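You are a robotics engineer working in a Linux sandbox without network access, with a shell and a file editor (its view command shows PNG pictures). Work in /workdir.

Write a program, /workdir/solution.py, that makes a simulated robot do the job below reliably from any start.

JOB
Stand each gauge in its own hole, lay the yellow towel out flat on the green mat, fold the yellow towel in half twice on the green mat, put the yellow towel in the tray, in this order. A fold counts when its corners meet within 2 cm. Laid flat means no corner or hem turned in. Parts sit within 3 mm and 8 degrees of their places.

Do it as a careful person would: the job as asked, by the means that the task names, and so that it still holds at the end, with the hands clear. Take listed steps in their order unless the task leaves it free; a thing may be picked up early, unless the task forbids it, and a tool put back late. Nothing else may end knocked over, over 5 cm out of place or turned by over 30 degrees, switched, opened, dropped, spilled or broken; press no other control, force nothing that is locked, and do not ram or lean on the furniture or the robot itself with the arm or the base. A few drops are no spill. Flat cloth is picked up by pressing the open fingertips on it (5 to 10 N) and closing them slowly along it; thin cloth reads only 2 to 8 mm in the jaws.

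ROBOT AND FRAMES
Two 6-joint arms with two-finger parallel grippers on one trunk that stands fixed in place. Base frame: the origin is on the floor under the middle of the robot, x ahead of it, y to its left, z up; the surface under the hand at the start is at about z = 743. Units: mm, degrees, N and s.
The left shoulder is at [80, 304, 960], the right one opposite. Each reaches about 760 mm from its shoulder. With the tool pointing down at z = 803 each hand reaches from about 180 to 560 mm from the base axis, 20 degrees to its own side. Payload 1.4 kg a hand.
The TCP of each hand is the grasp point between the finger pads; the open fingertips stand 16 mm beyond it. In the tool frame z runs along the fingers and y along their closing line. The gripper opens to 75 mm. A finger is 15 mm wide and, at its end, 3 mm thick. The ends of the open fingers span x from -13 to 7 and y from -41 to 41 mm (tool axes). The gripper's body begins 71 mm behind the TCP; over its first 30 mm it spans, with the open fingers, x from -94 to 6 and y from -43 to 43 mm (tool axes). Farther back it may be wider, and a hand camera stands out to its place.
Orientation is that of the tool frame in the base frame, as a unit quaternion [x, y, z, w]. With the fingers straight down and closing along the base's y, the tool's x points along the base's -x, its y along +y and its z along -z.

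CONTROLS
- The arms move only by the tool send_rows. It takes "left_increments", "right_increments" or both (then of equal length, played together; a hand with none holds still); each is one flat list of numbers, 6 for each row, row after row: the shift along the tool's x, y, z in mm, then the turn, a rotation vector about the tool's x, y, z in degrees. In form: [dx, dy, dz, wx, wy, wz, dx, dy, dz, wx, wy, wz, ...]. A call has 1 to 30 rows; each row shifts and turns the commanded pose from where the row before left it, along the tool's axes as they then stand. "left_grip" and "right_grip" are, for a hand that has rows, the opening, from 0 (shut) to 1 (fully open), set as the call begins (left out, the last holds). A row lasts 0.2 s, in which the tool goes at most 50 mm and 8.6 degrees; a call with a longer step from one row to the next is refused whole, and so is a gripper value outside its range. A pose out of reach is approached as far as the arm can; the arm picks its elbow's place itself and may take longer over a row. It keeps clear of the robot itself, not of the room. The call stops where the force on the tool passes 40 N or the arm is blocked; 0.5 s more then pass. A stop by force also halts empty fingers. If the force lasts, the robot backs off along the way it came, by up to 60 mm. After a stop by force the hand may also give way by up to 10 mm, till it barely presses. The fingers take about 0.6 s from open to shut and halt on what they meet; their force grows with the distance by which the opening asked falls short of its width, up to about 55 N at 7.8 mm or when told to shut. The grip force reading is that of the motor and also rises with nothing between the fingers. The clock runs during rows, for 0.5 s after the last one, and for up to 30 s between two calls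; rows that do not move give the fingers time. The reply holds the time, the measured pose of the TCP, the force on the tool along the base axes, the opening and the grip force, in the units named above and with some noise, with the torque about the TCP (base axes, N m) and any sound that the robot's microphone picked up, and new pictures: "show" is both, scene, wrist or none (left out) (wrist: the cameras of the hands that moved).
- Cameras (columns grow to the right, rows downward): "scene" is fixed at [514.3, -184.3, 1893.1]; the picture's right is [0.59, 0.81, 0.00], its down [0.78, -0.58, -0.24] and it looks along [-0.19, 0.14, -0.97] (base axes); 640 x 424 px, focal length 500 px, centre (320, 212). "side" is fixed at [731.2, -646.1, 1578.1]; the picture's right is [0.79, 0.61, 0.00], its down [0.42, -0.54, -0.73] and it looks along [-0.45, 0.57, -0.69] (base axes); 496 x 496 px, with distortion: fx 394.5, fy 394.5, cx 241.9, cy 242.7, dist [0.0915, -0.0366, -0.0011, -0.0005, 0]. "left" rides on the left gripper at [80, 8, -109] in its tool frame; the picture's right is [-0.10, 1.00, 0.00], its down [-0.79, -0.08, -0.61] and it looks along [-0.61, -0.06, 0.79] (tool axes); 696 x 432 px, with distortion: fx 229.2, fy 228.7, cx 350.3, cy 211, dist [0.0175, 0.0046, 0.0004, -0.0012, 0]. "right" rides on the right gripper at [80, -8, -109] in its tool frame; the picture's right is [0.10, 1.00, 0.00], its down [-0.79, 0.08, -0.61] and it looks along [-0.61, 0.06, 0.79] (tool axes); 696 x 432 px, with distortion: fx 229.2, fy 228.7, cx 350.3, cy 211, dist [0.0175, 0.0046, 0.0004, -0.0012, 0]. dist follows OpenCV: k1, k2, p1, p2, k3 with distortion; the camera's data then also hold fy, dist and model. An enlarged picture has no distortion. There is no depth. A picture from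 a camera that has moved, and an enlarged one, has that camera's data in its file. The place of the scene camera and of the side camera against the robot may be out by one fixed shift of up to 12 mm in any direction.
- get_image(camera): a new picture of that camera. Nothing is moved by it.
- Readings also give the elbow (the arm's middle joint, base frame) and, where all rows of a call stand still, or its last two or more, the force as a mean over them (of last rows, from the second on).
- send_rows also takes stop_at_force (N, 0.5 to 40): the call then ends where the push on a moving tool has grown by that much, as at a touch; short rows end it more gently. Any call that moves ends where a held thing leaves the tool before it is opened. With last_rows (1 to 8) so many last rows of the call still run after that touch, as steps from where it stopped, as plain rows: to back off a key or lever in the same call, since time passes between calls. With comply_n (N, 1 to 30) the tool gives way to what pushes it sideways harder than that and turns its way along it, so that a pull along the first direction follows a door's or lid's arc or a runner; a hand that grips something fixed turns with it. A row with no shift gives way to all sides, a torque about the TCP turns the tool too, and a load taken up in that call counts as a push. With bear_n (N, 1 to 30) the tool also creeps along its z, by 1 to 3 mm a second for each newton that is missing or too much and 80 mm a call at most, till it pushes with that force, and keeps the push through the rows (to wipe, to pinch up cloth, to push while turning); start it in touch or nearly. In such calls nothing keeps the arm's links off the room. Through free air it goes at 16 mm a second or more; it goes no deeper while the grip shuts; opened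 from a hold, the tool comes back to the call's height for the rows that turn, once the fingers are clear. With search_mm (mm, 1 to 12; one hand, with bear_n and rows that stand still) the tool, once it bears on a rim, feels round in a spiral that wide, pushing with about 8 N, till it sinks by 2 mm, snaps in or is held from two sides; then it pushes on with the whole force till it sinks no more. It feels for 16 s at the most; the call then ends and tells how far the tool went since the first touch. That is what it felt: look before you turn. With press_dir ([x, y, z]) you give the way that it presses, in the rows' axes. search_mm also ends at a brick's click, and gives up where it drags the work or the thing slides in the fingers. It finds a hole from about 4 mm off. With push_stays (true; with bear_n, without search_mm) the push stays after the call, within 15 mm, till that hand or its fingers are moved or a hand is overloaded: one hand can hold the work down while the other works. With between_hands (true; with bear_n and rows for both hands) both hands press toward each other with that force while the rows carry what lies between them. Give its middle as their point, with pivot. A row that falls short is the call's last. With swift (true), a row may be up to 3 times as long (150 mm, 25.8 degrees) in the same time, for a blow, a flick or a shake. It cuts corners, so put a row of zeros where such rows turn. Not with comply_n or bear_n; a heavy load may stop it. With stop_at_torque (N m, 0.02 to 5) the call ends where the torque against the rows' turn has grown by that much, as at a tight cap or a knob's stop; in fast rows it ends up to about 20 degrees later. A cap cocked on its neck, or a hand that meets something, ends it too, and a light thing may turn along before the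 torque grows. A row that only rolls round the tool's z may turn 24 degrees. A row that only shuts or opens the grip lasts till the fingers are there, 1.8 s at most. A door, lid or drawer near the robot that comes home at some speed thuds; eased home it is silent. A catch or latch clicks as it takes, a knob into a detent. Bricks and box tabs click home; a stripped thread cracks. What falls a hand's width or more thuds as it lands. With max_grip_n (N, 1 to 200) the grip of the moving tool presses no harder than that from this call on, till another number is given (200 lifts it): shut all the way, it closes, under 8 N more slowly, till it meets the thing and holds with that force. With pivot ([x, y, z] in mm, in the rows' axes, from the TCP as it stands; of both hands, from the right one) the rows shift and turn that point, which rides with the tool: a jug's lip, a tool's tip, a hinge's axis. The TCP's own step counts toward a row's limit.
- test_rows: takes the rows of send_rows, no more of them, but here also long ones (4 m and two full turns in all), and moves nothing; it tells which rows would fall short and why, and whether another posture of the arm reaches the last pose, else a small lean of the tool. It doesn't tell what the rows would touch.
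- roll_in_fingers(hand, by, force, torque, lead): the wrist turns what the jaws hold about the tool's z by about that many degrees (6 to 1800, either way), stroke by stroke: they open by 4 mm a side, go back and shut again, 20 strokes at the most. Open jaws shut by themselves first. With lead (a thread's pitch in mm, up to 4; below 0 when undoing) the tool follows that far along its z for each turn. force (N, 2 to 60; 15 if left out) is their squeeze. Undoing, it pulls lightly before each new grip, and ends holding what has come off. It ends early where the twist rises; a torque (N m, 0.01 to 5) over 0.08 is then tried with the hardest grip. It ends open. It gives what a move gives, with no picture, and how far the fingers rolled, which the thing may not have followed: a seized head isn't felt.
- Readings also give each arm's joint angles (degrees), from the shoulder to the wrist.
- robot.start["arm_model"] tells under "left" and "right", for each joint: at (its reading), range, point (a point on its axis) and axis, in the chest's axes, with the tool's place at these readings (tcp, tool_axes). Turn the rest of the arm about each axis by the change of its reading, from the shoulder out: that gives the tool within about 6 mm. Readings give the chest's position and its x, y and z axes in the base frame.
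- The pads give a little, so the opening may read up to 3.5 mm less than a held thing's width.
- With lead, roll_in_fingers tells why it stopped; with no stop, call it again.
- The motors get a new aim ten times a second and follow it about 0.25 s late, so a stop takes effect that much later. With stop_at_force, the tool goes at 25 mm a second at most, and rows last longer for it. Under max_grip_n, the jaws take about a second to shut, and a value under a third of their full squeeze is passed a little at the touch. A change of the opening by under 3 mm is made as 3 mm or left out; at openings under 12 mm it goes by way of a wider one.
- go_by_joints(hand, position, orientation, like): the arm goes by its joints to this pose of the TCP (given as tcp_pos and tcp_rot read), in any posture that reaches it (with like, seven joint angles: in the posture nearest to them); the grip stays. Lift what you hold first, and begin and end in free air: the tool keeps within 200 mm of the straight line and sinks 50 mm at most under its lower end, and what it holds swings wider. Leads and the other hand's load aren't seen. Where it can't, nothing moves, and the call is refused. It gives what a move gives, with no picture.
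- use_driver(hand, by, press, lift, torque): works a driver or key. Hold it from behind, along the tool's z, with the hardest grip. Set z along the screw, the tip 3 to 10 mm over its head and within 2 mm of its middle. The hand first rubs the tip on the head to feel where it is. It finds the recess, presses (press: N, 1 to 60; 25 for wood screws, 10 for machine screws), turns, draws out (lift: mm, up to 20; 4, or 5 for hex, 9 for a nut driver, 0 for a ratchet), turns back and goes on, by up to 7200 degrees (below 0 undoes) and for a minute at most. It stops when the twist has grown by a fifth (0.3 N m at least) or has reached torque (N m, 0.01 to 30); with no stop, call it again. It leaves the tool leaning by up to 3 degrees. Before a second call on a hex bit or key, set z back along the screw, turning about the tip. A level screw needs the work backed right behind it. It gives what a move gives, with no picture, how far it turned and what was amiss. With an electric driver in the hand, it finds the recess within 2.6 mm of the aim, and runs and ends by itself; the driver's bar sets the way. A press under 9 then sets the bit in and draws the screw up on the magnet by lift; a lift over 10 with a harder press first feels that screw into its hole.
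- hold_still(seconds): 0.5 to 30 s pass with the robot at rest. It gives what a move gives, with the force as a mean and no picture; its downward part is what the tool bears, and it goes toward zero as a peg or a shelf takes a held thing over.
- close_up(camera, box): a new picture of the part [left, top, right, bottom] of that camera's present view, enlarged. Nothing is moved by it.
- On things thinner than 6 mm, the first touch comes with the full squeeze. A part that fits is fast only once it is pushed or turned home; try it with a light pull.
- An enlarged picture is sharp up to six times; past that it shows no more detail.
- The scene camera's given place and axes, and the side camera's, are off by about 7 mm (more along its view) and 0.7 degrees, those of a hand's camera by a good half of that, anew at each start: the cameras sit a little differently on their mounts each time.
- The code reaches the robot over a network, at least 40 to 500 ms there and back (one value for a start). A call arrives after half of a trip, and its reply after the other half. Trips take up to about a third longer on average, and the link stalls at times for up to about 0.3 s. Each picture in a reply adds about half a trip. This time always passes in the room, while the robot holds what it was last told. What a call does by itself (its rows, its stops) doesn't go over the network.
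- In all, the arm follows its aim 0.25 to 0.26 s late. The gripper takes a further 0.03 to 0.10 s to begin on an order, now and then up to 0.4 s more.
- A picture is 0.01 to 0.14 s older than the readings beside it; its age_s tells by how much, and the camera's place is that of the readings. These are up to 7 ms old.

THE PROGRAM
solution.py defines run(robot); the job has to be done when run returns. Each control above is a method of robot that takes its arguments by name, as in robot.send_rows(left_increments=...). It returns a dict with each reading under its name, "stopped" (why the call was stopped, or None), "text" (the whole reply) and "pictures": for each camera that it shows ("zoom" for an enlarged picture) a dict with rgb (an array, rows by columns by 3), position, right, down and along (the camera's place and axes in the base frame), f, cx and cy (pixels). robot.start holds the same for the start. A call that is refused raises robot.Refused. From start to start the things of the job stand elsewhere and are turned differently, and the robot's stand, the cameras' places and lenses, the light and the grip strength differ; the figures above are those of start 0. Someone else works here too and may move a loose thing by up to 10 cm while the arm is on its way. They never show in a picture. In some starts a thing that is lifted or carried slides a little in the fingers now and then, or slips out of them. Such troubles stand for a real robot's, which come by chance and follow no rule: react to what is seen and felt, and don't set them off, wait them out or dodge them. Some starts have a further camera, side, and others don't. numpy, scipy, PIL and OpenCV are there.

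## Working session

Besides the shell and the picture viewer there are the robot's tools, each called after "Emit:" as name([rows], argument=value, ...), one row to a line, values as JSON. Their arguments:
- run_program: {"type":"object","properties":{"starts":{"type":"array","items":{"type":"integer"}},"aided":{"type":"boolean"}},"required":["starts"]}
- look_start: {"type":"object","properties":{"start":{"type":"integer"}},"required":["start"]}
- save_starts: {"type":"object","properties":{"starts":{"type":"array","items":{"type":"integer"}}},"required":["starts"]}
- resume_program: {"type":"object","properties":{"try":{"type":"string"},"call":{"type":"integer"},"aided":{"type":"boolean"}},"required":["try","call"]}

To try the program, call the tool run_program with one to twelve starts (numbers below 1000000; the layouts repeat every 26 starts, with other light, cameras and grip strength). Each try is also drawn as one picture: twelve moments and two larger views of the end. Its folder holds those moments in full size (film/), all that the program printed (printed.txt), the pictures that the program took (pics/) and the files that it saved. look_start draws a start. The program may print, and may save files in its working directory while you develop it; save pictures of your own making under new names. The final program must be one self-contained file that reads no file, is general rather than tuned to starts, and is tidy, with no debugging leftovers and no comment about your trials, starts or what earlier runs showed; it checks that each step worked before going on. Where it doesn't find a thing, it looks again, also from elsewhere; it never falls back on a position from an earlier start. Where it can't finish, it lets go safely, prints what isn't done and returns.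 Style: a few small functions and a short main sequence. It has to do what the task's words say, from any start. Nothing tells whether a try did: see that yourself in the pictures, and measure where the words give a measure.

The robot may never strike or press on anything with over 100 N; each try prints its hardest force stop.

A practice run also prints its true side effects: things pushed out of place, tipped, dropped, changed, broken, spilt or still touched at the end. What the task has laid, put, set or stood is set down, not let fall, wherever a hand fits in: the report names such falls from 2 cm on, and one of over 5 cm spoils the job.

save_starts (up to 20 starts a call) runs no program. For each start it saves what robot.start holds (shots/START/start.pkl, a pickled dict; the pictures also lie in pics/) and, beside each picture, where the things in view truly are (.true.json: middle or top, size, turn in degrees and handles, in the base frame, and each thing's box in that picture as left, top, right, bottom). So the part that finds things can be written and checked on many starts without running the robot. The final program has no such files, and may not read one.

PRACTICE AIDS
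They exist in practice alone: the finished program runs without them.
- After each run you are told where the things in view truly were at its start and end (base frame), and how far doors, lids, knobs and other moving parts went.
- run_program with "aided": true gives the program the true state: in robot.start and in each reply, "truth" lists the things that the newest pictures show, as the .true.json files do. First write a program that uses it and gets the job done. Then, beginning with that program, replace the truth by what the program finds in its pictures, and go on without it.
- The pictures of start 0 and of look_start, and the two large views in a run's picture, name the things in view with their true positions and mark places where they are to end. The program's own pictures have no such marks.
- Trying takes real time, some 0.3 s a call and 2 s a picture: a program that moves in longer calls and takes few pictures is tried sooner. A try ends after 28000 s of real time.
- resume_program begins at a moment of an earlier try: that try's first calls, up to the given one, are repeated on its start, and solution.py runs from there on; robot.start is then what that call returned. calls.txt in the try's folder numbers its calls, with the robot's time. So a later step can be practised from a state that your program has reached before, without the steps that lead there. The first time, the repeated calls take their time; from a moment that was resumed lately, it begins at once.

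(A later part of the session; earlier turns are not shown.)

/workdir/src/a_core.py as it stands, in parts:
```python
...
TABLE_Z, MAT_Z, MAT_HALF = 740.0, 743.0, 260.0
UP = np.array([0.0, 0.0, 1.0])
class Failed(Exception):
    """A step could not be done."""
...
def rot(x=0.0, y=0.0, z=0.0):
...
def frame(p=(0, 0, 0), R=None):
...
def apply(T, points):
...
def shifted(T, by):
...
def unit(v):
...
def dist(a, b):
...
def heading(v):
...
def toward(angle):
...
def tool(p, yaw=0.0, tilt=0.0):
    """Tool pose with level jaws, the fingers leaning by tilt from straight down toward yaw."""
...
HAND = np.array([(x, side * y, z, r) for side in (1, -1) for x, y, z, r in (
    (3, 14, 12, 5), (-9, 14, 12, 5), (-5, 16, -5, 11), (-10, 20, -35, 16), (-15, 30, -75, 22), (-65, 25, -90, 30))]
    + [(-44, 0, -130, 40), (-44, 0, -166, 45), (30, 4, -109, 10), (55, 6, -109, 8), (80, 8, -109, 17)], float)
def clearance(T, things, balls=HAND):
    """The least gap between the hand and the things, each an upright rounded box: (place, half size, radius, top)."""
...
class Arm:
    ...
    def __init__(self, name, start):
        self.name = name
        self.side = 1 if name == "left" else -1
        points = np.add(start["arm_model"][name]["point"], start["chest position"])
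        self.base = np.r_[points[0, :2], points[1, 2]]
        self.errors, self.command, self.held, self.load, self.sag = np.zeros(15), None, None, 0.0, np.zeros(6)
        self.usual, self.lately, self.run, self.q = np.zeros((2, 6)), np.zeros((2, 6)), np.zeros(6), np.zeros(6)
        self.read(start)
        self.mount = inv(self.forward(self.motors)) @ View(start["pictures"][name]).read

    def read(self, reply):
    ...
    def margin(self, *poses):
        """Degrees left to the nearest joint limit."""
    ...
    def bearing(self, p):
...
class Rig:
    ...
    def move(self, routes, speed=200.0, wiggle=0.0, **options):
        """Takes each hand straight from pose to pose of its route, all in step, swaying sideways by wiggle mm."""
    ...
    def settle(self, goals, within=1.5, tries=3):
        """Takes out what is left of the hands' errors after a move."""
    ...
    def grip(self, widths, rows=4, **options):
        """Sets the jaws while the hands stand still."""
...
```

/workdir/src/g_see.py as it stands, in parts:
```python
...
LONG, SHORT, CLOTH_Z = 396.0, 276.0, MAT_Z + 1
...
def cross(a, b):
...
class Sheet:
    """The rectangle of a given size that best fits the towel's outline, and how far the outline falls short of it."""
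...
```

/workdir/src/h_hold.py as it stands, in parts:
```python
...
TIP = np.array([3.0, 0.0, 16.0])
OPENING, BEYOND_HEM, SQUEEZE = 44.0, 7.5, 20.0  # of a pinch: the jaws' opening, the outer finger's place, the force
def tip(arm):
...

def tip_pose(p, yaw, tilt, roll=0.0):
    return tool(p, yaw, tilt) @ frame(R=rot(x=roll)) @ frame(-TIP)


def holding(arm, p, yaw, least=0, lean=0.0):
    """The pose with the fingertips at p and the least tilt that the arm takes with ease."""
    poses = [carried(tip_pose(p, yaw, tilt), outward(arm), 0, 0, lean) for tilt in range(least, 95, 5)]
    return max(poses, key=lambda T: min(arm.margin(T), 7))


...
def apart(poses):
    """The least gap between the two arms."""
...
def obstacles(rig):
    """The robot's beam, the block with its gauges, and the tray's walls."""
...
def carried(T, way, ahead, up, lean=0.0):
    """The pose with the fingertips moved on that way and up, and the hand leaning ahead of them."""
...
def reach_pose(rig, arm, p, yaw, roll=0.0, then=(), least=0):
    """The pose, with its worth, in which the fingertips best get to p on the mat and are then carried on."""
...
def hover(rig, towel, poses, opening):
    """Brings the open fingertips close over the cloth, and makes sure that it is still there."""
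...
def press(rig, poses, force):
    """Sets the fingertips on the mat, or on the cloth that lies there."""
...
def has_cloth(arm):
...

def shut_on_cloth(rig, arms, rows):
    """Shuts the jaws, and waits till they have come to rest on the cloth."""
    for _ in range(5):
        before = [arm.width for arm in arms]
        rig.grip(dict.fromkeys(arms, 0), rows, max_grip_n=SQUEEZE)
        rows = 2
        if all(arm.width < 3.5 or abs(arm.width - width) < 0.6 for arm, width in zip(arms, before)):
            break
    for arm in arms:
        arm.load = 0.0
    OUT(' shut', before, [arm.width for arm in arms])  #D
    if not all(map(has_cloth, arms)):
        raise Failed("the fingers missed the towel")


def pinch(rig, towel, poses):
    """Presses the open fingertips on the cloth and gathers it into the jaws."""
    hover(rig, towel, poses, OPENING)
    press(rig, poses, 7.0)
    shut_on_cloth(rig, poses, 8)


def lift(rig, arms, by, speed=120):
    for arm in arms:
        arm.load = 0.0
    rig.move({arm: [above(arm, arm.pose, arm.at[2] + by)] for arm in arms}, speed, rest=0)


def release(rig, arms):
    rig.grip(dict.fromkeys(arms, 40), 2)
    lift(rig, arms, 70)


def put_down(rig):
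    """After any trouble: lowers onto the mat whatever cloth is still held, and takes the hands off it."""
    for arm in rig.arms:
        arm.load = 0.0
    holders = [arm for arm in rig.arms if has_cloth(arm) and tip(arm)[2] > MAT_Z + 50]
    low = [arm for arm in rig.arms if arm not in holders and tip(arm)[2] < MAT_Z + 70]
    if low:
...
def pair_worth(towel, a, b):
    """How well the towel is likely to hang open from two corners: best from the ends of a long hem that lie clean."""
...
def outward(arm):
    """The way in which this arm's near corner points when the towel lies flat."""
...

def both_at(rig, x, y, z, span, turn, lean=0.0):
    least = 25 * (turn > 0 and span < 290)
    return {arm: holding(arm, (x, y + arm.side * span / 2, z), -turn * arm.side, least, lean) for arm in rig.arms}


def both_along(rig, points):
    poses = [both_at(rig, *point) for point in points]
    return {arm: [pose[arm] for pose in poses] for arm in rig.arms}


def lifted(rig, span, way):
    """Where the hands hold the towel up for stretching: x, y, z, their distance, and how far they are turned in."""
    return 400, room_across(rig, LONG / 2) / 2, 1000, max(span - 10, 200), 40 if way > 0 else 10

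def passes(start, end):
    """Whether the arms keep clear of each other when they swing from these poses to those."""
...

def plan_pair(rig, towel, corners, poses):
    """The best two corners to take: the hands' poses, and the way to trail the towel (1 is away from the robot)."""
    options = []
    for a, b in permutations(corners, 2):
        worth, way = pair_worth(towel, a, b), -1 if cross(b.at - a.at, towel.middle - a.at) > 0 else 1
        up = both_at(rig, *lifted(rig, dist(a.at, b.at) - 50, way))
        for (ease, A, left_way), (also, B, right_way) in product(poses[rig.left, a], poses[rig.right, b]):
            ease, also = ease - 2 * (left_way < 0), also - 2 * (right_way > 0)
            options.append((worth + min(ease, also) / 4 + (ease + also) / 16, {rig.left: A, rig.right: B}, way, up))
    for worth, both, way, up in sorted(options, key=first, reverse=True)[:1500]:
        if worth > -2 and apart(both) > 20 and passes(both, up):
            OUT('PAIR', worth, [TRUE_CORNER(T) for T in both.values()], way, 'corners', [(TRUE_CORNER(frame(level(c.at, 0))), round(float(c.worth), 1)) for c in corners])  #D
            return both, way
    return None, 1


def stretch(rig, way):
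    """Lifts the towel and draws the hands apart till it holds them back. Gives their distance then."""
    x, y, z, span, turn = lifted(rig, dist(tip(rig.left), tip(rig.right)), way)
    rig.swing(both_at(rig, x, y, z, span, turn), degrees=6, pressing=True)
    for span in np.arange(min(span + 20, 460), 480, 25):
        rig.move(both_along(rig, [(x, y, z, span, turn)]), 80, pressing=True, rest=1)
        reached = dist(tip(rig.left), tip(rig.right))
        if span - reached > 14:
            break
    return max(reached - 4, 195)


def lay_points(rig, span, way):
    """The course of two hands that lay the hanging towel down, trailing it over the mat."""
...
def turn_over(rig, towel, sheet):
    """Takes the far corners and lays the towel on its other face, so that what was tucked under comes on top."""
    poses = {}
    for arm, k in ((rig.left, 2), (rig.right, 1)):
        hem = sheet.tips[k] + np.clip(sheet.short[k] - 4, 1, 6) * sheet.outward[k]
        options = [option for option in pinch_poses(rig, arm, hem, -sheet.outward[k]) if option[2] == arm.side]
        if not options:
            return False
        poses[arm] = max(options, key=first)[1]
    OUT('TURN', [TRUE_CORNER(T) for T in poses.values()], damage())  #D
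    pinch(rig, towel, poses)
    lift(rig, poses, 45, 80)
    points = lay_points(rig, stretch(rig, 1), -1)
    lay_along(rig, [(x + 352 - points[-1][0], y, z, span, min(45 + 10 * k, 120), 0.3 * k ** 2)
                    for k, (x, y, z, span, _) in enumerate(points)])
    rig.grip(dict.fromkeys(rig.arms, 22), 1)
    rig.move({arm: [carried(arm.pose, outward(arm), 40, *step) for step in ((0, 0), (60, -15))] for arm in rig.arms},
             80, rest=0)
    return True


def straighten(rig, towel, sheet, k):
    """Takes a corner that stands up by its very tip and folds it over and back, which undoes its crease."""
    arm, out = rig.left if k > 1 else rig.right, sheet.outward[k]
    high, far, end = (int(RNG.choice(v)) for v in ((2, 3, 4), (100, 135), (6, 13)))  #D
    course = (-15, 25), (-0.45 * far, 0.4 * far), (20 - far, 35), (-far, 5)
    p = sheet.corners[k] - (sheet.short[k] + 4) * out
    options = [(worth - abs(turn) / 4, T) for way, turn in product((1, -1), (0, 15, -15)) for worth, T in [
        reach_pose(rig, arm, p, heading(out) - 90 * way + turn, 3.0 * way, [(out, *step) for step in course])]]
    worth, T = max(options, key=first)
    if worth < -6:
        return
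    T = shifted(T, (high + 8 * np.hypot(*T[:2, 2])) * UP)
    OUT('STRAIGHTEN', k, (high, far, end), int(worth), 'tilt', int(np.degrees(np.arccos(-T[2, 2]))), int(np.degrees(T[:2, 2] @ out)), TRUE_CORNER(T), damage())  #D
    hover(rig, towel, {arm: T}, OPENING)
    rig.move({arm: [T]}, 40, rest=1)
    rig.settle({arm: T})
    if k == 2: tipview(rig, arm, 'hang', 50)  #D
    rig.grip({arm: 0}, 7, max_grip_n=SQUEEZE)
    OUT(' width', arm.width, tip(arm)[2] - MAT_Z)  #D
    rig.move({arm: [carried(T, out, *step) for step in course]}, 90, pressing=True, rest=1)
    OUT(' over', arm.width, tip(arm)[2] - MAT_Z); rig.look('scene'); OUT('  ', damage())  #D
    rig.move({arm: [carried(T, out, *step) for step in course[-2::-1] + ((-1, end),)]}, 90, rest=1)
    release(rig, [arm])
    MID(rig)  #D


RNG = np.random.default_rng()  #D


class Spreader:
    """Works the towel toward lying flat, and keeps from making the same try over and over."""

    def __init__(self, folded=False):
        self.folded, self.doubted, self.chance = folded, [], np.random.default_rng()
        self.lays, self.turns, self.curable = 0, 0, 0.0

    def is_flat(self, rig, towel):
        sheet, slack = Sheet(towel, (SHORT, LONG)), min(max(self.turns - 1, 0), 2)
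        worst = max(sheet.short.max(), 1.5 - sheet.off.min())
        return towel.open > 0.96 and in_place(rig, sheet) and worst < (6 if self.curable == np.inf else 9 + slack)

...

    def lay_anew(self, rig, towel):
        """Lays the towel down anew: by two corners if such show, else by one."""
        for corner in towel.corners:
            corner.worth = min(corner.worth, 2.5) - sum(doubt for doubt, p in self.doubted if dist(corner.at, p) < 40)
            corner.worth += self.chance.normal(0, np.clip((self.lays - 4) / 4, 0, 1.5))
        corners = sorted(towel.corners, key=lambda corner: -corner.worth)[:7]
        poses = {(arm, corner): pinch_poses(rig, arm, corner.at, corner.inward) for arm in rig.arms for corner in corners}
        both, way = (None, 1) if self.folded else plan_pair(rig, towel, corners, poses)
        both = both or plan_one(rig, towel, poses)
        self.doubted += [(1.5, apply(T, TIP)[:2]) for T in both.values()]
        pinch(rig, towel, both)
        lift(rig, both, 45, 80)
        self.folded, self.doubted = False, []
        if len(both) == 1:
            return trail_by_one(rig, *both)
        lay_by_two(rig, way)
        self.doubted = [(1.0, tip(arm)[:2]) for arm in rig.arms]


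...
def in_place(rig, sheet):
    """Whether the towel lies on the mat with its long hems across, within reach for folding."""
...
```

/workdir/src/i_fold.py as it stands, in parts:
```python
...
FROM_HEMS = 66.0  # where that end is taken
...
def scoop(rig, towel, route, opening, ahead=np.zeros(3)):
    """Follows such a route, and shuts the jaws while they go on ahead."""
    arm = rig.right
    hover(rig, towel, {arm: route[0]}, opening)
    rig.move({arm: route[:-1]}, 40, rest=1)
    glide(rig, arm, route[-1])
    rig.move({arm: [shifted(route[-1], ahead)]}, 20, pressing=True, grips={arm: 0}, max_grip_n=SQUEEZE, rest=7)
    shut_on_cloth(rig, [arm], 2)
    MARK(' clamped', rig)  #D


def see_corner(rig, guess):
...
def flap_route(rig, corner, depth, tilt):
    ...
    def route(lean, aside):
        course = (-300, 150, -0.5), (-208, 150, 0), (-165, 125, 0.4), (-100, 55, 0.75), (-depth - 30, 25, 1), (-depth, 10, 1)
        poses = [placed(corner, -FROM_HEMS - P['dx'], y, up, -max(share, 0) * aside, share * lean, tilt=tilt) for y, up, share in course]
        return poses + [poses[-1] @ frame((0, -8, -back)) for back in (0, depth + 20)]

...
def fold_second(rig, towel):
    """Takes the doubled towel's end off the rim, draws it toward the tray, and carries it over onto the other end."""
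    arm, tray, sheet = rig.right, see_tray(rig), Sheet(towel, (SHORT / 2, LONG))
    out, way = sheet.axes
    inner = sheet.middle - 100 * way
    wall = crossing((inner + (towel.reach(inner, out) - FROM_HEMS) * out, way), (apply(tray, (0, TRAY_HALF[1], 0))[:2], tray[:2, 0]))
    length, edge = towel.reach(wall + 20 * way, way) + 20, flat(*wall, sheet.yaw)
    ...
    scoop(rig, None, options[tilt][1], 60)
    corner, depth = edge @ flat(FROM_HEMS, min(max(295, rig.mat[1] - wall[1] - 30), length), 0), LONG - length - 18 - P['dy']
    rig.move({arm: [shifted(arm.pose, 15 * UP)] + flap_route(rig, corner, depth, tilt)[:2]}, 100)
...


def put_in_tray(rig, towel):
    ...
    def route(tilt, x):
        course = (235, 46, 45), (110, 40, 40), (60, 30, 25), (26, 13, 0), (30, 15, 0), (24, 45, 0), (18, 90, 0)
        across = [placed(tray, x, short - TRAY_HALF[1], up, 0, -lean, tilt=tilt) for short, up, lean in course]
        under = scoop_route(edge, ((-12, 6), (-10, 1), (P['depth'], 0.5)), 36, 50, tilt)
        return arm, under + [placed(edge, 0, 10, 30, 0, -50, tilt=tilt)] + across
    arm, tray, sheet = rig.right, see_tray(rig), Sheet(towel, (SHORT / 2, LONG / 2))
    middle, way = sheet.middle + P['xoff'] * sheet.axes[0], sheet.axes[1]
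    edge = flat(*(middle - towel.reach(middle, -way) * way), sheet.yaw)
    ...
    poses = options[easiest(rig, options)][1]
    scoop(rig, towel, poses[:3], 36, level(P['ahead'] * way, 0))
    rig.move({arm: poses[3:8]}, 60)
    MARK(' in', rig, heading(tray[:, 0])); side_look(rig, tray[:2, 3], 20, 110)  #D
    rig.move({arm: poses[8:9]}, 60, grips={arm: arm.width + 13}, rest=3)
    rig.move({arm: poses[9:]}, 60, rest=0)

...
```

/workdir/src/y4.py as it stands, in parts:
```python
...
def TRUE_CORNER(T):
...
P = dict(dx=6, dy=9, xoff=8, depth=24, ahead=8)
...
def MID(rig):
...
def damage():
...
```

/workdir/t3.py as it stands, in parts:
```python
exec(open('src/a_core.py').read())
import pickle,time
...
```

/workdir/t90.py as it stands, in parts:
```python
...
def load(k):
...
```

```bash
cd /workdir; python3 - <<'E'
s=open('src/h_hold.py').read()
def rep(a,b):
    global s
    assert s.count(a)==1,a
    s=s.replace(a,b)
rep('''def tip_pose(p, yaw, tilt, roll=0.0):
    return tool(p, yaw, tilt) @ frame(R=rot(x=roll)) @ frame(-TIP)
''','''def tip_pose(p, yaw, tilt, roll=0.0, spin=0.0):
    return tool(p, yaw, tilt) @ frame(R=rot(x=roll) @ rot(z=-spin)) @ frame(-TIP)
''')
rep('''def holding(arm, p, yaw, least=0, lean=0.0):
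    """The pose with the fingertips at p and the least tilt that the arm takes with ease."""
    poses = [carried(tip_pose(p, yaw, tilt), outward(arm), 0, 0, lean) for tilt in range(least, 95, 5)]
''','''def holding(arm, p, yaw, least=0, lean=0.0, spin=0.0):
    """The pose with the fingertips at p and the least tilt that the arm takes with ease."""
    poses = [carried(tip_pose(p, yaw, tilt, 0, spin), outward(arm), 0, 0, lean) for tilt in range(least, 95, 5)]
''')
a=s.index('def both_at('); b=s.index('def both_along(')
s=s[:a]+'''def both_at(rig, x, y, z, span, turn, lean=0.0):
    """Poses for two hands that hold a hem. One that took its corner the wrong way round is turned the other way."""
    poses = {}
    for arm in rig.arms:
        p = x, y + arm.side * span / 2, z
        if arm.wrong_way:
            poses[arm] = holding(arm, p, arm.bearing(p), spin=np.clip(115 * arm.wrong_way - arm.bearing(p), -100, 100))
        else:
            poses[arm] = holding(arm, p, -turn * arm.side, 25 * (turn > 0 and span < 290), lean)
    return poses


'''+s[b:]
a=s.index('def plan_pair('); b=s.index('def stretch(')
s=s[:a]+'''def plan_pair(rig, towel, corners, poses):
    """The best two corners to take: the hands' poses, and the way to trail the towel (1 is away from the robot)."""
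    options, now = [], {arm: arm.pose for arm in rig.arms}
    for a, b in permutations(corners, 2):
        worth, way = pair_worth(towel, a, b), -1 if cross(b.at - a.at, towel.middle - a.at) > 0 else 1
        for (ease, A, left_way), (also, B, right_way) in product(poses[rig.left, a], poses[rig.right, b]):
            wrong = left_way < 0, right_way > 0
            ease, also = ease - 2 * wrong[0], also - 2 * wrong[1]
            options.append((worth + min(ease, also) / 4 + (ease + also) / 16, {rig.left: A, rig.right: B}, way, wrong))
    for worth, both, way, wrong in sorted(options, key=first, reverse=True)[:1500]:
        if worth > -2 and apart(both) > 20 and passes(now, both):
            rig.left.wrong_way, rig.right.wrong_way = way * wrong[0], -way * wrong[1]
            span = dist(*(T[:3, 3] for T in both.values())) - 10
            if passes(both, both_at(rig, *lifted(rig, span, way))):
                OUT('PAIR', worth, [TRUE_CORNER(T) for T in both.values()], way, 'corners', 'wrong', [arm.wrong_way for arm in rig.arms])  #D
                return both, way
    return None, 1


'''+s[b:]
a=s.index('def shut_on_cloth('); b=s.index('def release(')
s=s[:a]+'''def shut_on_cloth(rig, arms, rows):
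    """Shuts the jaws, and waits till they have come to rest on the cloth."""
    for _ in range(5):
        before = [arm.width for arm in arms]
        rig.grip(dict.fromkeys(arms, 0), rows, max_grip_n=SQUEEZE)
        rows = 2
        if all(arm.width < 3.5 or abs(arm.width - width) < 0.6 for arm, width in zip(arms, before)):
            break
    for arm in arms:
        arm.load = 0.0
    OUT(' shut', before, [arm.width for arm in arms])  #D


def pinch(rig, towel, poses):
    """Presses the open fingertips on the cloth and gathers it into the jaws. A hand that misses tries farther in."""
    hover(rig, towel, poses, OPENING)
    for _ in range(3):
        press(rig, poses, 7.0)
        shut_on_cloth(rig, poses, 8)
        poses = {arm: carried(T, unit(towel.middle - T[:2, 3]), 5, 0) for arm, T in poses.items()
                 if not 1.2 < arm.width < 14}
        if not poses:
            return
        OUT('AGAIN', [arm.width for arm in poses])  #D
        rig.grip(dict.fromkeys(poses, 30), 2)
        rig.move({arm: [shifted(T, 25 * UP)] for arm, T in poses.items()}, 60, grips=dict.fromkeys(poses, OPENING))
    raise Failed("the fingers missed the towel")


def lift(rig, arms, by, speed=120):
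    """Raises the fingertips, the hands leaning back as far as their reach demands."""
    routes = {}
    for arm in arms:
        poses = [carried(arm.pose, toward(arm.bearing(arm.at)), 0, by, -lean) for lean in range(0, 30, 4)]
        arm.load, routes[arm] = 0.0, [max(poses, key=lambda T: min(arm.margin(T), 6))]
    rig.move(routes, speed, rest=0)


'''+s[b:]
rep('''    OUT('TURN', [TRUE_CORNER(T) for T in poses.values()], damage())  #D
''','''        arm.wrong_way = 0
    OUT('TURN', [TRUE_CORNER(T) for T in poses.values()], damage())  #D
''')
a=s.index('def straighten('); b=s.index('    def lay_anew(')
s=s[:a]+'''def straighten(rig, towel, sheet, k):
    """Takes a corner that stands up by its very tip and folds it over and back, which undoes its crease."""
    arm, out = rig.left if k > 1 else rig.right, sheet.outward[k]
    over = (-15, 25, 0), (-55, 48, 0), (-100, 32, 10), (-120, 3, 22)
    p = sheet.corners[k] - (sheet.short[k] + 4) * out
    options = [(worth - abs(turn) / 4, T) for way, turn in product((1, -1), (0, 15, -15)) for worth, T in [
        reach_pose(rig, arm, p, heading(out) - 90 * way + turn, 3.0 * way, [(out, *step) for step in over])]]
    worth, T = max(options, key=first)
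    if worth < -6:
        return
    T = shifted(T, (2.5 + 3 * np.hypot(*T[:2, 2])) * UP)
    OUT('STRAIGHTEN', k, (0,), int(worth), 'tilt', int(np.degrees(np.arccos(-T[2, 2]))), int(np.degrees(T[:2, 2] @ out)), TRUE_CORNER(T), damage())  #D
    hover(rig, towel, {arm: T}, OPENING)
    rig.move({arm: [T]}, 40, rest=1)
    rig.settle({arm: T})
    shut_on_cloth(rig, [arm], 7)
    OUT(' width', arm.width, tip(arm)[2] - MAT_Z)  #D
    if arm.width > 0.2:
        rig.move({arm: [carried(T, out, *step) for step in over]}, 90, pressing=True, rest=1)
        OUT(' over', arm.width, tip(arm)[2] - MAT_Z); OUT('  ', damage())  #D
        rig.move({arm: [carried(T, out, *step) for step in over[-2::-1] + ((-4, 16),)]}, 90, rest=1)
    release(rig, [arm])
    MID(rig)  #D


class Spreader:
    """Works the towel toward lying flat, and keeps from making the same try over and over."""

    def __init__(self, folded=False):
        self.folded, self.doubted, self.chance = folded, [], np.random.default_rng()
        self.lays, self.turns, self.curable, self.straightened = 0, 0, 0.0, False

    def is_flat(self, rig, towel):
        sheet, slack = Sheet(towel, (SHORT, LONG)), min(max(self.turns - 1, 0), 3)
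        worst = max(sheet.short.max(), 1.5 - sheet.off.min())
        return self.straightened and in_place(rig, sheet) and towel.open > 0.985 - slack / 300 and worst < 9 + slack

    def work(self, rig, towel):
        """A towel that is nearly flat is turned over, and then its corners are straightened while that helps."""
        sheet = Sheet(towel, (SHORT, LONG))
        corners = np.flatnonzero(sheet.short > 8) if self.straightened else range(4)
        worst, curable, self.curable, self.straightened = sheet.short.max(), self.curable, 0.0, False
        if towel.open > 0.92 and abs(sheet.yaw) < 20 and worst < 35 and np.abs(sheet.off).max() < 30:
            if worst < curable and len(corners) and in_place(rig, sheet):
                for k in corners:
                    straighten(rig, towel, sheet, k)
                    towel = None
                self.curable, self.straightened = worst - 3, True
                return
            self.turns += 1
            if self.turns % 4 and turn_over(rig, towel, sheet):
                self.curable = np.inf
                return
        self.lays += 1
        self.lay_anew(rig, towel)
        self.curable = 9.0

'''+s[b:]
open('src/h_hold.py','w').write(s)

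s=open('src/a_core.py').read()
rep("self.errors, self.command, self.held, self.load, self.sag = np.zeros(15), None, None, 0.0, np.zeros(6)",
    "self.errors, self.command, self.load, self.sag = np.zeros(15), None, 0.0, np.zeros(6)\n        self.held, self.wrong_way = None, 0")
open('src/a_core.py','w').write(s)

s=open('src/i_fold.py').read()
rep("""    shut_on_cloth(rig, [arm], 2)
""","""    shut_on_cloth(rig, [arm], 2)
    if not has_cloth(arm):
        raise Failed("the fingers missed the towel")
""")
rep("(60, 30, 25), (26, 13, 0), (30, 15, 0), (24, 45, 0), (18, 90, 0)","(60, 34, 25), (22, 33, 8), (26, 13, 0), (30, 15, 0), (24, 45, 0), (18, 90, 0)")
rep("poses[3:8]","poses[3:9]"); rep("poses[8:9]","poses[9:10]"); rep("poses[9:]","poses[10:]")
rep("-FROM_HEMS - P['dx']","-FROM_HEMS - 2"); rep("LONG - length - 18 - P['dy']","LONG - length - 35")
rep("P['depth']","24"); rep("P['xoff']","8"); rep("P['ahead']","8")
open('src/i_fold.py','w').write(s)
E
cat > t92.py <<'E'
exec(open('t90.py').read().split("if __name__")[0])
def OUT(*a): pass
for s in (2,3,7,19):
    rig=load(s)
    for way in (1,-1):
      for span in (225,355):
        for wl,wr in ((0,0),(1,0),(0,1)):
            rig.left.wrong_way,rig.right.wrong_way=way*wl,-way*wr
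            pts=[lifted(rig,span,way)]+lay_points(rig,span,way); R=both_along(rig,pts)
            low=min((apply(T,HAND[[4,5,10,11,12,13,14,15,16],:3])[:,2]-HAND[[4,5,10,11,12,13,14,15,16],3]).min() for a in R for T in R[a])-MAT_Z
            print(s,way,span,wl,wr,'margin',[int(a.margin(*R[a])) for a in R],'apart',int(min(apart({a:R[a][k] for a in R}) for k in range(len(pts)))),'low',int(low),'clear',int(min(clearance(T,obstacles(rig)) for a in R for T in R[a])))
E
python3 t92.py | awk '{printf "%s | ", $0} NR%3==0{print ""}' | sed 's/margin//g'; sed -n '/^def stand_gauges/,$p' src/e_gauges.py
```

```text
2 1 225 0 0  [8, 7] apart 95 low 55 clear 0 | 2 1 225 1 0  [7, 7] apart 81 low 66 clear 31 | 2 1 225 0 1  [8, 8] apart 65 low 55 clear 0 | 
2 1 355 0 0  [8, 7] apart 133 low 83 clear 39 | 2 1 355 1 0  [8, 7] apart 181 low 79 clear 30 | 2 1 355 0 1  [8, 8] apart 169 low 83 clear 39 | 
2 -1 225 0 0  [7, 10] apart 73 low 83 clear 30 | 2 -1 225 1 0  [7, 10] apart 56 low 83 clear 26 | 2 -1 225 0 1  [7, 8] apart 30 low 83 clear 26 | 
2 -1 355 0 0  [7, 9] apart 200 low 83 clear 45 | 2 -1 355 1 0  [10, 9] apart 172 low 83 clear 45 | 2 -1 355 0 1  [7, 7] apart 160 low 83 clear 48 | 
3 1 225 0 0  [9, 9] apart 95 low 43 clear -4 | 3 1 225 1 0  [7, 9] apart 82 low 43 clear 10 | 3 1 225 0 1  [9, 8] apart 71 low 43 clear -4 | 
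3 1 355 0 0  [7, 9] apart 130 low 83 clear 28 | 3 1 355 1 0  [8, 9] apart 176 low 79 clear 31 | 3 1 355 0 1  [7, 8] apart 167 low 83 clear 28 | 
3 -1 225 0 0  [11, 10] apart 58 low 83 clear 62 | 3 -1 225 1 0  [8, 10] apart 45 low 83 clear 57 | 3 -1 225 0 1  [11, 7] apart 36 low 83 clear 57 | 
3 -1 355 0 0  [9, 7] apart 196 low 83 clear 45 | 3 -1 355 1 0  [8, 7] apart 171 low 83 clear 45 | 3 -1 355 0 1  [9, 9] apart 157 low 83 clear 63 | 
7 1 225 0 0  [9, 9] apart 95 low 43 clear 22 | 7 1 225 1 0  [9, 9] apart 75 low 43 clear 22 | 7 1 225 0 1  [9, 7] apart 75 low 55 clear 44 | 
7 1 355 0 0  [8, 8] apart 132 low 84 clear 37 | 7 1 355 1 0  [7, 8] apart 171 low 83 clear 37 | 7 1 355 0 1  [8, 9] apart 167 low 83 clear 37 | 
7 -1 225 0 0  [8, 7] apart 60 low 83 clear 62 | 7 -1 225 1 0  [7, 7] apart 36 low 83 clear 58 | 7 -1 225 0 1  [8, 8] apart 53 low 83 clear 58 | 
7 -1 355 0 0  [8, 7] apart 198 low 83 clear 30 | 7 -1 355 1 0  [8, 7] apart 163 low 83 clear 30 | 7 -1 355 0 1  [8, 10] apart 170 low 83 clear 46 | 
19 1 225 0 0  [12, 7] apart 95 low 30 clear -6 | 19 1 225 1 0  [7, 7] apart 97 low 54 clear -1 | 19 1 225 0 1  [12, 7] apart 68 low 30 clear -6 | 
19 1 355 0 0  [7, 6] apart 149 low 77 clear 17 | 19 1 355 1 0  [7, 6] apart 188 low 75 clear 24 | 19 1 355 0 1  [7, 8] apart 179 low 77 clear 17 | 
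19 -1 225 0 0  [2, 7] apart 68 low 83 clear 62 | 19 -1 225 1 0  [7, 7] apart 56 low 83 clear 58 | 19 -1 225 0 1  [2, 11] apart 25 low 83 clear 58 | 
19 -1 355 0 0  [7, 7] apart 190 low 83 clear 45 | 19 -1 355 1 0  [10, 7] apart 165 low 83 clear 45 | 19 -1 355 0 1  [7, 8] apart 152 low 83 clear 67 | 
def stand_gauges(rig):
    """Stands each gauge in its hole, the farthest hole first, and looks the bench over again after any trouble."""
    arm, bench = rig.left, draw_block_nearer(rig, survey(rig))
    for _ in range(GAUGE_ROUNDS):
        loose = [size for size in bench.gauges if not bench.seated(size)]
        askew = [size for size in loose if not upright(bench.gauges[size]) or bench.gauges[size][2, 3] > TABLE_Z + 6]
        OUT('SURVEY', sorted(bench.gauges), 'loose', loose, 'askew', askew)
        if not loose and len(bench.gauges) == len(HOLES):
            rig.block = bench.block
            return
        try:
            for size in askew[:1] or sorted(loose, key=lambda size: -dist(bench.hole(size)[:2], arm.base[:2])):
                plan = None if askew else plan_seating(arm, bench, size)
                if plan is None:
                    take_gauge(rig, bench, size, plan_righting(rig, bench, size))
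                    set_aside(rig, bench, size)
                    break
                move_gauge(rig, bench, size, plan)
        except Failed as trouble:
            OUT('TROUBLE', str(trouble)[:70], arm.width, tg(size) and (tg(size)['centre'], tg(size)['tilt']))
            KEEP('trouble', size, rig.look('left'))
            if arm.held is not None and arm.width > 9:
                set_aside(rig, bench, size)
            else:
                let_go(rig)
        bench = survey(rig)
    raise Failed("not all the gauges stand in their holes")
```

```bash
cd /workdir; sed -n '1,428p' src/e_gauges.py
```

```text
# ---------------------------------------------------------------- finding the block and the gauges

class Bench:
    """What is known of the block and the gauges: the pose of the block's top, and of each gauge's foot."""

    def __init__(self):
        self.block, self.gauges = None, {}

    def hole(self, size, depth=0.0):
        return apply(self.block, np.r_[HOLES[size], -depth])

    def seated(self, size):
        return dist(self.gauges[size][:3, 3], self.hole(size, HOLE_DEPTH)) < 5

    def others(self, size):
        return [(other, G) for other, G in self.gauges.items() if other != size]

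    def things(self, but=None):
        """What is in the hand's way."""
        things = [(flat(0, 0, 0), (2000, 2000), 0, TABLE_Z - 5), (self.block, BLOCK_HALF, 0, BLOCK_TOP), BEAM[:2] + (10, 892)]
        for size, G in self.others(but):
            for z, radius in ((0, size / 2), (STEEL_HEIGHT, size / 2), (GAUGE_HEIGHT, HANDLE_RADIUS)):
                p = apply(G, z * UP)
                things.append((flat(p[0], p[1], 0), (0, 0), radius, p[2] + radius * np.hypot(*G[2, :2])))
        return things

    def handles(self, but=None):
        return [handle_body(G) for _, G in self.others(but)]


def upright(G):
    return G[2, 2] > 0.99


def spread(G, reach, step):
    return [shifted(G, (x, y, 0)) for x in range(-reach, reach + 1, step) for y in range(-reach, reach + 1, step)]


def at_height(view, G, z):
    """The gauge moved along the line of sight till its foot is at this height."""
    sight = apply(G, GRIP_HEIGHT * UP) - view.eye
    return shifted(G, sight * (z - G[2, 3]) / sight[2])


def ground(rig, p):
    return MAT_Z if np.abs(p[:2] - rig.mat[:2]).max() < MAT_HALF else TABLE_Z


def over_bench(rig, view, mask, z=TABLE_Z + 45):
    """The parts of a mask that lie over the table to the left of the mat's middle, each with its place."""
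    for part in blobs(mask, 20):
        p = view.on_level(np.argwhere(part).mean(0)[::-1], z)[0]
        if abs(p[0] - rig.mat[0]) < MAT_HALF + 80 and 50 < p[1] - rig.mat[1] < 750:
            yield part, p


def find_block(rig, view):
    for _, p in list(over_bench(rig, view, ndimage.binary_opening(Colours(view.rgb).oak)))[:3]:
        zoom = rig.look("left", column(p, 125, BLOCK_TOP, BLOCK_TOP))
        block, share = search_block(zoom, p, 70, range(0, 360, 4), finger_bodies(rig.left))
        KEEP('block', zoom, block); OUT('block', share, block[:3, 3], heading(block[:, 0]), TRUE_BLOCK(block))
        if share > 0.55:
            return block


def on_its_support(rig, view, G, size, bench):
    """Where on the line of sight the gauge can stand: in a hole, on the block or beside it."""
    sight = unit(apply(G, GRIP_HEIGHT * UP) - view.eye)
    for hole in sorted(HOLES, key=lambda hole: hole != size):
        foot = bench.hole(hole, HOLE_DEPTH)
        if np.linalg.norm(np.cross(foot + GRIP_HEIGHT * UP - view.eye, sight)) < (4.5 if hole == size else 2.5):
            return frame(foot)
    beside = at_height(view, G, TABLE_Z)[:3, 3]
    on_block = (np.abs(apply(inv(bench.block), beside)[:2]) < BLOCK_HALF).all()
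    return frame(at_height(view, G, BLOCK_TOP if on_block else ground(rig, beside))[:3, 3])


def find_gauges(rig, view, bench):
    """Looks closely at each red thing that is not known yet, and reads its number. Gives the places of the rest."""
    red, rest = Colours(view.rgb).red & ~covered(view, bench.handles()), []
    while any(over_bench(rig, view, red)):
        part, p = next(over_bench(rig, view, red))
        zoom = rig.look("left", column(p, 30, TABLE_Z + 10, TABLE_Z + 85))
        G, share = fit_gauge(zoom, spread(flat(p[0], p[1], 0, TABLE_Z), 24, 3), (5, 5, 6, 0.3, 0.3),
                             bench.handles() + finger_bodies(rig.left), 0.4)
        scores = read_number(zoom, G)
        size, handle = list(HOLES)[scores.argmax()], covered(view, [handle_body(G)])
        KEEP('gauge', size, zoom, G)
        OUT('gauge', size, share, scores.max(), G[:3, 3], TRUE_GAUGE(size, on_its_support(rig, zoom, G, size, bench)))
        if share > 0.4 and scores.max() > 0.76 and size not in bench.gauges and (handle & part).any():
            bench.gauges[size] = on_its_support(rig, zoom, G, size, bench)
            red &= ~ndimage.binary_dilation(handle)
        else:
            rest.append(view.on_level(np.argwhere(part).mean(0)[::-1], TABLE_Z + 15)[0])
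            red &= ~part
    return rest


def gauge_along(middle, axis):
    """The pose of a gauge, from the middle of its handle and the way its top points."""
    side = unit(np.cross(axis, UP))
    return frame(middle - 44 * axis, np.c_[np.cross(side, axis), side, axis])


def middle_from(views, poses, weights):
    """The middle of a handle from several views, each of which is least sure along its line of sight."""
    middles = [apply(G, 44 * UP) for G in poses]
    sights = [unit(middle - view.eye) for view, middle in zip(views, middles)]
    sure = [weight * (np.eye(3) - 0.93 * np.outer(sight, sight)) for weight, sight in zip(weights, sights)]
    return np.linalg.solve(sum(sure), sum(A @ middle for A, middle in zip(sure, middles)))


def find_fallen(rig, bench, p):
    """The pose of a gauge that lies or leans near p, from two close views; None if there is no such gauge."""
    arm, views, fits = rig.left, [], []
    for side in (1, -1):
        over = p[:2] + np.array([0, side * 45]) @ rot(z=-arm.bearing(p))[:2, :2]
        over = arm.base[:2] + unit(over - arm.base[:2]) * np.clip(dist(over, arm.base[:2]) - 10, 230, 520)
        rig.swing({arm: arm.upright(np.r_[over, 900], arm.bearing(p))}, grips={arm: 75})
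        view = rig.look("left", column(p, 65, TABLE_Z, BLOCK_TOP + 20))
        parts = blobs(Colours(view.rgb).red & ~covered(view, bench.handles()), 200)
        if not parts:
            return None
        middle = view.on_level(np.argwhere(parts[0]).mean(0)[::-1], p[2])[0]
        guesses = [[gauge_along(middle, np.r_[toward(a + b), 0]) for b in range(0, 60, 10)] for a in range(0, 360, 60)]
        views.append(view)
        fits.append(max((fit_gauge(view, some, (4, 4, 4, 10, 10), bench.handles()) for some in guesses), key=lambda fit: fit[1]))
    for _ in range(2):
        poses = [G for G, _ in fits]
        G = gauge_along(middle_from(views, poses, (1, 1)), unit(sum(G[:3, 2] for G in poses)))
        fits = [fit_gauge(view, [G], (2, 2, 2, 2, 2), bench.handles()) for view in views]
    for view in views: KEEP('fallen', view, G)
    OUT('fallen', np.array([f[1] for f in fits]), apply(G, 31 * UP), G[:3, 2], [(t['centre'], t['tilt'], t['yaw']) for n, t in NOW['truth'].items() if t.get('tilt', 0) > 5])
    if min(share for _, share in fits) < 0.45 or upright(G):
        return None
    return gauge_along(apply(G, 44 * UP), unit(G[:3, 2] * [1, 1, 0.3])) if abs(G[2, 2]) < 0.35 else G


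def survey(rig):
    """Looks over the bench from one place after another till the block and all the gauges are found."""
    bench, arm, odd = Bench(), rig.left, []
    near, middle = rig.mat[0] - MAT_HALF, rig.mat[1] + 430
    for k, (x, y, z, yaw, tilt) in enumerate(((80, 0, 1010, 0, 0), (190, 0, 1000, 0, 20), (130, -130, 980, 35, 15),
                                              (130, 100, 980, -30, 15), (250, -20, 960, 0, 35), (50, -60, 960, 20, 0))):
        rig.swing({arm: arm.upright((near + x, middle + y, z), yaw, tilt)}, grips={arm: 75})
        view = rig.look("left")
        KEEP('survey', view)
        if bench.block is None:
            bench.block = find_block(rig, view)
        if bench.block is not None:
            odd = find_gauges(rig, view, bench) + odd
        while k >= 2 and odd and len(bench.gauges) < len(HOLES):
            p = odd.pop()
            odd = [other for other in odd if dist(other, p) > 25]
            G = find_fallen(rig, bench, p)
            if G is not None:
                missing = [size for size in HOLES if size not in bench.gauges]
                bench.gauges[min(missing, key=lambda size: abs(TABLE_Z + size / 2 - G[2, 3]))] = G
        if len(bench.gauges) == len(HOLES):
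            break
    if bench.block is None:
        raise Failed("the block was not found")
    return bench


# ---------------------------------------------------------------- planning the hand's poses

GAUGE_ROUNDS = 14
SIGHT = np.array([(80 * t, 8 * t, -109 * t, 8) for t in np.arange(0.2, 0.9, 0.1)])
TIP_CORNERS = np.array([(x, y, 16) for x in (-13, 7) for y in (-18, 18)])


def above(arm, T, z):
    """The pose over T at this height, drawn back as far as the arm's reach demands."""
    back = -np.r_[toward(arm.bearing(T[:3, 3])), 0]
    poses = [shifted(T, (z - T[2, 3]) * UP + by * back) for by in range(0, 30, 4)]
    return max(poses, key=lambda T: min(arm.margin(T), 8))


def off_table(T):
    """The pose drawn back along the fingers till their tips are clear of the table."""
    return T @ frame(max(MAT_Z - 1 - apply(T, TIP_CORNERS)[:, 2].min(), 0) / T[2, 2] * UP)


def room(arm, T, things):
    """How easily the hand gets to this pose and up from it: 10 at best, and below 0 it doesn't."""
    spare = min(arm.margin(T, shifted(T, 35 * UP)) - 1, 10)
    if spare < 0:
        return spare - 15
    return min(spare, 2 * clearance(T, things) - 8, max(clearance(T, things[1:], SIGHT), 0) + 5)


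def best_of(arm, poses, things, also=lambda T: T):
    """The easiest of these poses for the hand, with its worth."""
    worths = [min(room(arm, T, things), room(arm, also(T), things)) - np.abs(arm.joints(T)[4:]).sum() / 80 for T in poses]
    return max(worths), poses[int(np.argmax(worths))]


def grips_on(G, tilt):
    """The ways to hold a gauge by its handle at this angle to it."""
    poses = [G @ tool(GRIP_HEIGHT * UP, yaw, tilt) for yaw in range(0, 360, 10)]
    return [off_table(T) for T in poses if T[2, 2] < -0.3 and dist(off_table(T)[:3, 3], T[:3, 3]) < 13.5]


def leaning(T, way):
    """Where the hand is while the gauge that it would seat from T leans on the hole's rim."""
    foot = T[:3, 3] - GRIP_HEIGHT * UP
    return frame(foot + HOLE_DEPTH * UP, rot(*(9 * way * T[:3, 1]))) @ frame(-foot) @ T


def plan_seating(arm, bench, size):
    """Poses of one tilt for taking a standing gauge and for seating it, and which way it is to lean at the rim.

    Gives None if the gauge had better be moved to a free place first."""
    things, options = bench.things(but=size), []
    for tilt in (0, 10, 20, 30, 35, 40, 45, 50, 55, 58):
        taking, take = best_of(arm, grips_on(bench.gauges[size], tilt), things)
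        for way in (1, -1):
            seats = grips_on(frame(bench.hole(size, HOLE_DEPTH)), tilt)
            seating, seat = best_of(arm, seats, things, lambda T: leaning(T, way))
            less = abs(tilt - 30) / 12 + 3 * (way < 0)
            options.append((min(taking, seating) - less, seating - less, take, seat, way))
    best = max(options, key=lambda option: option[0])
    OUT('worth', best[0], max(option[1] for option in options), 'tilt', np.degrees(np.arccos(-best[2][2, 2])), best[4])
    return best[2:] if best[0] > min(max(option[1] for option in options) - 4, 0) else None


def free_places(rig, bench, size):
    """For a near, a middling and a far reach, the place on the table that is clearest of everything."""
    for reach in (340, 420, 500):
        places = [np.r_[rig.left.base[:2] + reach * toward(a), 0] for a in range(-50, 41, 4)]
        places = [p for p in places if 150 < p[1] - rig.mat[1] < 520 and abs(p[1] - rig.mat[1] - MAT_HALF) > 30
                  and p[0] > rig.mat[0] - MAT_HALF + 50]
        gaps = [clearance(frame(p + 750 * UP), bench.things(but=size)[1:], np.zeros((1, 4))) for p in places]
        if places and (max(gaps) > 45 or reach == 420):
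            p = places[int(np.argmax(gaps))]
            yield p + ground(rig, p) * UP


def plan_aside(rig, bench, size, held, places):
    """Where to set a held gauge down: upright if the grip allows, else lying with its top toward the robot."""
    arm, things = rig.left, bench.things(but=size)
    worth, T = best_of(arm, [flat(*p[:2], yaw, p[2]) @ inv(held) for p in places for yaw in range(0, 360, 15)], things)
    if worth > 0:
        return worth, T
    tops = [(p, arm.bearing(p) + 180 + turn) for p in places[:2] for turn in (-55, -30, 0, 30, 55)]
    lying = [flat(*p[:2], yaw, p[2] + size / 2) @ twist([0, 0, 0, 0, 90, 0]) for p, yaw in tops]
    poses = [G @ flat(0, 0, roll) @ inv(held) for G in lying for roll in range(0, 360, 10)]
    other, U = best_of(arm, [U for U in poses if U[2, 2] < -0.5] + [T], things)
    return (worth, T) if other < worth + 3 else (min(other, 0) - 1, U)


def plan_righting(rig, bench, size):
    """The pose for taking a gauge so that it can be set down in the best way."""
    G, places, options = bench.gauges[size], list(free_places(rig, bench, size)), []
    for tilt in (0, 20, 35, 45, 52, 60, 75, 90, 110, -35, -45, -52, -60, -75, -90, -110):
        if grips_on(G, tilt):
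            worth, T = best_of(rig.left, grips_on(G, tilt), bench.things(but=size))
            options.append((min(worth, plan_aside(rig, bench, size, inv(T) @ G, places)[0]) if worth > -3 else worth, T))
    OUT('righting', np.array([o[0] for o in options]))
    worth, T = max(options, key=lambda option: option[0])
    if worth < -12:
        raise Failed(f"gauge {size} is out of reach")
    return T


# ---------------------------------------------------------------- moving the gauges

def take_gauge(rig, bench, size, T):
    """Takes the gauge by its handle and lifts it."""
    arm, G, others = rig.left, bench.gauges[size], bench.handles(but=size)
    grip, sway, arm.command = inv(G) @ T, (0.3, 0.3) if upright(G) else (2, 2), None
    rig.swing({arm: above(arm, T, max(T[2, 3] + 75, 865))}, grips={arm: 42 if upright(G) else 32})
    over = rig.look("left", column(apply(G, 40 * UP), 40, G[2, 3], apply(G, GAUGE_HEIGHT * UP)[2]))
    seen, share = fit_gauge(over, spread(G, 15, 3), (6, 6, 4, *sway), others)
    G = shifted(G, apply(seen, 44 * UP) - apply(G, 44 * UP))
    KEEP('over', size, over, seen); OUT('over', share, TRUE_GAUGE(size, G))
    if share < 0.45:
        raise Failed(f"gauge {size} is no longer where it was seen")
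    for speed in (100, 40, 40, 40):
        rig.move({arm: [off_table(G @ grip)]}, speed)
        view = rig.look("left", apply(G, column((0, 0), 20, 15, 72)))
        guesses = [near for z in (-3, 0, 3) for near in spread(shifted(G, z * UP), 6, 3)]
        found, share = fit_gauge(view, guesses, (5, 5, 5, *sway), others + finger_bodies(arm))
        if share > 0.5:
            G = shifted(G, middle_from((over, view), (seen, found), (0.05, 1)) - apply(G, 44 * UP))
        KEEP('around', size, view, found); OUT(' around', share, TRUE_GAUGE(size, G), 'mono', TRUE_GAUGE(size, found)[4:-7], 'off', off_table(G @ grip)[:3, 3] - arm.at)
        if dist(off_table(G @ grip)[:3, 3], arm.at) < 3:
            break
    held = inv(arm.pose) @ G
    held[1, 3] -= apply(held, GRIP_HEIGHT * UP)[1]
    rig.grip({arm: 0}, 1, max_grip_n=200)
    OUT(' width', arm.width)
    if not 11 < arm.width < 17:
        raise Failed(f"the fingers missed gauge {size}")
    arm.held, arm.load = held, 0.1 + size ** 2 / 720
    rig.move({arm: [above(arm, arm.pose, 885)]}, 150, rest=0)


def let_go(rig):
    """Opens the fingers and draws the hand up."""
    arm = rig.left
    rig.grip({arm: 32}, 1)
    arm.held, arm.load = None, 0.0
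    rig.move({arm: [above(arm, arm.pose, max(arm.at[2] + 30, 875))]}, 150, rest=0)


def see_held(arm, view, hiding):
    """Corrects the pose of the gauge in the hand, which may have slid or turned about the pads."""
    G, hiding = arm.pose @ arm.held, hiding + finger_bodies(arm)
    found, share = fit_gauge(view, [G], (0.7, 0.7, 1.5, 0.2, 0.2), hiding)
    if share < 0.6:
        slides = [arm.pose @ twist([x, 0, z, 0, turn, 0]) @ arm.held for x in (-6, 0, 6) for z in (-6, 0, 6)
                  for turn in range(-15, 16, 5)]
        again, better = fit_gauge(view, slides, (2, 2, 2, 3, 3), hiding)
        OUT('  slid?', share, better, (inv(arm.pose) @ again - arm.held)[:3, 3], rotvec(again[:3, :3] @ G[:3, :3].T))
        found, share = (again, better) if better > share + 0.15 else (found, share)
    if share > 0.55:
        arm.held = inv(arm.pose) @ found
    return share


def set_aside(rig, bench, size):
    arm = rig.left
    rig.move({arm: [above(arm, arm.pose, max(arm.at[2], 900))]}, 100)
    see_held(arm, rig.look("left", apply(arm.pose @ arm.held, column((0, 0), 25, 10, 72))), [])
    _, T = plan_aside(rig, bench, size, arm.held, list(free_places(rig, bench, size)))
    rig.swing({arm: above(arm, T, 900)})
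    rig.move({arm: [shifted(T, 12 * UP)]}, 100)
    arm.load = -1.0
    rig.move({arm: [shifted(T, -5 * UP)]}, 15, pressing=True)
    OUT('aside', arm.at - T[:3, 3], (T @ arm.held)[:3, 2], tg(size) and (tg(size)['centre'], tg(size)['tilt']))
    let_go(rig)


def see_gauge_and_hole(rig, bench, size, search=False):
    """Places the block and the gauge in the hand from one picture. Tells whether the block was made out."""
    arm = rig.left
    view = rig.look("left", np.vstack([column(bench.hole(size), 55, BLOCK_TOP, BLOCK_TOP),
                                       apply(arm.pose @ arm.held, circle(12, 70))]))
    was = arm.held; gshare = see_held(arm, view, [])
    hiding = finger_bodies(arm) + [steel_body(G, other) for other, G in bench.others(size) + [(size, arm.pose @ arm.held)]
                                   if abs(G[2, 3] - BLOCK_TOP + HOLE_DEPTH) > 6 or other == size]
    block, share = (search_block(view, bench.block[:2, 3], 14, [heading(bench.block[:, 0])], hiding) if search
                    else fit_block(view, bench.block, hiding))
    KEEP('both', size, view, block, arm.pose @ arm.held); OUT('  both', share, gshare, TRUE_BOTH(size, block, arm.pose @ arm.held, rig.left), 'moved', (inv(was) @ arm.held)[:3, 3])
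    if share > 0.5:
        for other, G in bench.others(size):
            if bench.seated(other):
                bench.gauges[other] = block @ inv(bench.block) @ G
        bench.block = block
    return share > 0.5


def seat_gauge(rig, bench, size, yaw, way):
    """Sets the gauge's leading edge into its hole, feels it forward and stands it up. Tells whether it went in."""
    arm, ahead, weight = rig.left, way * np.r_[toward(yaw), 0], rig.left.load
    lean = 0.6 * np.degrees(np.arccos(size / (size + 1)))
    start, end = (-6 * ahead, 4 * ahead) if way > 0 else (-2 * ahead, 11 * ahead)

    def hand(offset, lean):
        axis = unit(bench.block[:3, 2] + np.tan(np.radians(lean)) * ahead)
        side = unit(np.cross(axis, ahead))
        G = frame(bench.hole(size) + offset, np.c_[np.cross(side, axis), side, axis])
        return G @ flat(0, 0, 90 * way - heading(arm.held[1])) @ inv(arm.held)

    rig.move({arm: [hand(20 * UP - 12 * way * ahead, lean)]}, 100)
    see_gauge_and_hole(rig, bench, size)
    for k in range(4):
        T, foot = hand(start, lean), arm.held[:3, 3]
        hover = shifted(T, 4 * UP - 6 * unit(apply(T, foot) - apply(T, arm.mount[:3, 3])))
        off = apply(hover, foot) - apply(arm.pose, foot)
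        if k and abs(off @ np.cross(UP, ahead)) < 1.5 and np.linalg.norm(off) < 4.5:
            break
        rig.move({arm: [hover]}, 40)
        see_gauge_and_hole(rig, bench, size)
    rig.move({arm: [hand(start, lean), hand(start - 5 * UP, lean)]}, 15, pressing=True, rest=0)
    rig.move({arm: [hand(end - 10 * UP, lean)]}, 5, wiggle=1.0, pressing=True, rest=0)
    arm.load = -1.5
    rig.move({arm: [hand(end / 3 - 14 * UP, lean / 3), hand(-22 * UP, 0)]}, 15, wiggle=1.0, pressing=True)
    arm.load = weight
    seen = see_gauge_and_hole(rig, bench, size)
    depth = (bench.hole(size) - apply(arm.pose, arm.held[:3, 3]))[2]
    OUT('RESULT', size, 'depth', depth, 'true', TRUE_DEPTH(size), 'looks', k)
    return depth > (11 if seen else 15)


def move_gauge(rig, bench, size, plan):
    """Brings one gauge into its hole."""
    arm = rig.left
    OUT('GAUGE', size)
    take, seat, way = plan
    take_gauge(rig, bench, size, take)
    for _ in range(3):
        rig.swing({arm: above(arm, seat, 876)})
        if not see_gauge_and_hole(rig, bench, size, search=True):
            raise Failed("the block is no longer where it was seen")
        if seat_gauge(rig, bench, size, heading(seat[:, 1]) - 90, way):
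            bench.gauges[size] = frame(bench.hole(size, HOLE_DEPTH))
            return let_go(rig)
        rig.move({arm: [above(arm, arm.pose, arm.at[2] + 25)]}, 50, rest=0)
    raise Failed(f"gauge {size} would not go into its hole")


def draw_block_nearer(rig, bench):
    """While the farthest hole is beyond easy reach, hooks the shut fingers into the middle hole and pulls a little."""
    arm, first = rig.left, bench.block[:3, 3]
    for _ in range(3):
        far = max((bench.hole(size, HOLE_DEPTH) for size in HOLES), key=lambda p: dist(p[:2], arm.base[:2]))
        left = 40 - dist(first, bench.block[:3, 3])
        if left < 6 or arm.margin(leaning(tool(far + GRIP_HEIGHT * UP, arm.bearing(far), 58), 1)) > 6:
            break
        back = -np.r_[toward(arm.bearing(far)), 0]
        T = arm.upright(bench.hole(36, -2) + 8 * back, arm.bearing(far), 35)
        rig.swing({arm: above(arm, T, 860)}, grips={arm: 0})
        rig.move({arm: [shifted(T, 20 * UP)]}, 100)
        arm.load = -4.0
        rig.move({arm: [T, shifted(T, (left + 4) * back)]}, 30, pressing=True)
        arm.load = 0.0
        rig.move({arm: [shifted(T, left * back + z * UP) for z in (25, 90)]}, 60, rest=0)
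        bench = survey(rig)
        OUT('DRAWN', first - bench.block[:3, 3])
    return bench


def stand_gauges(rig):
```

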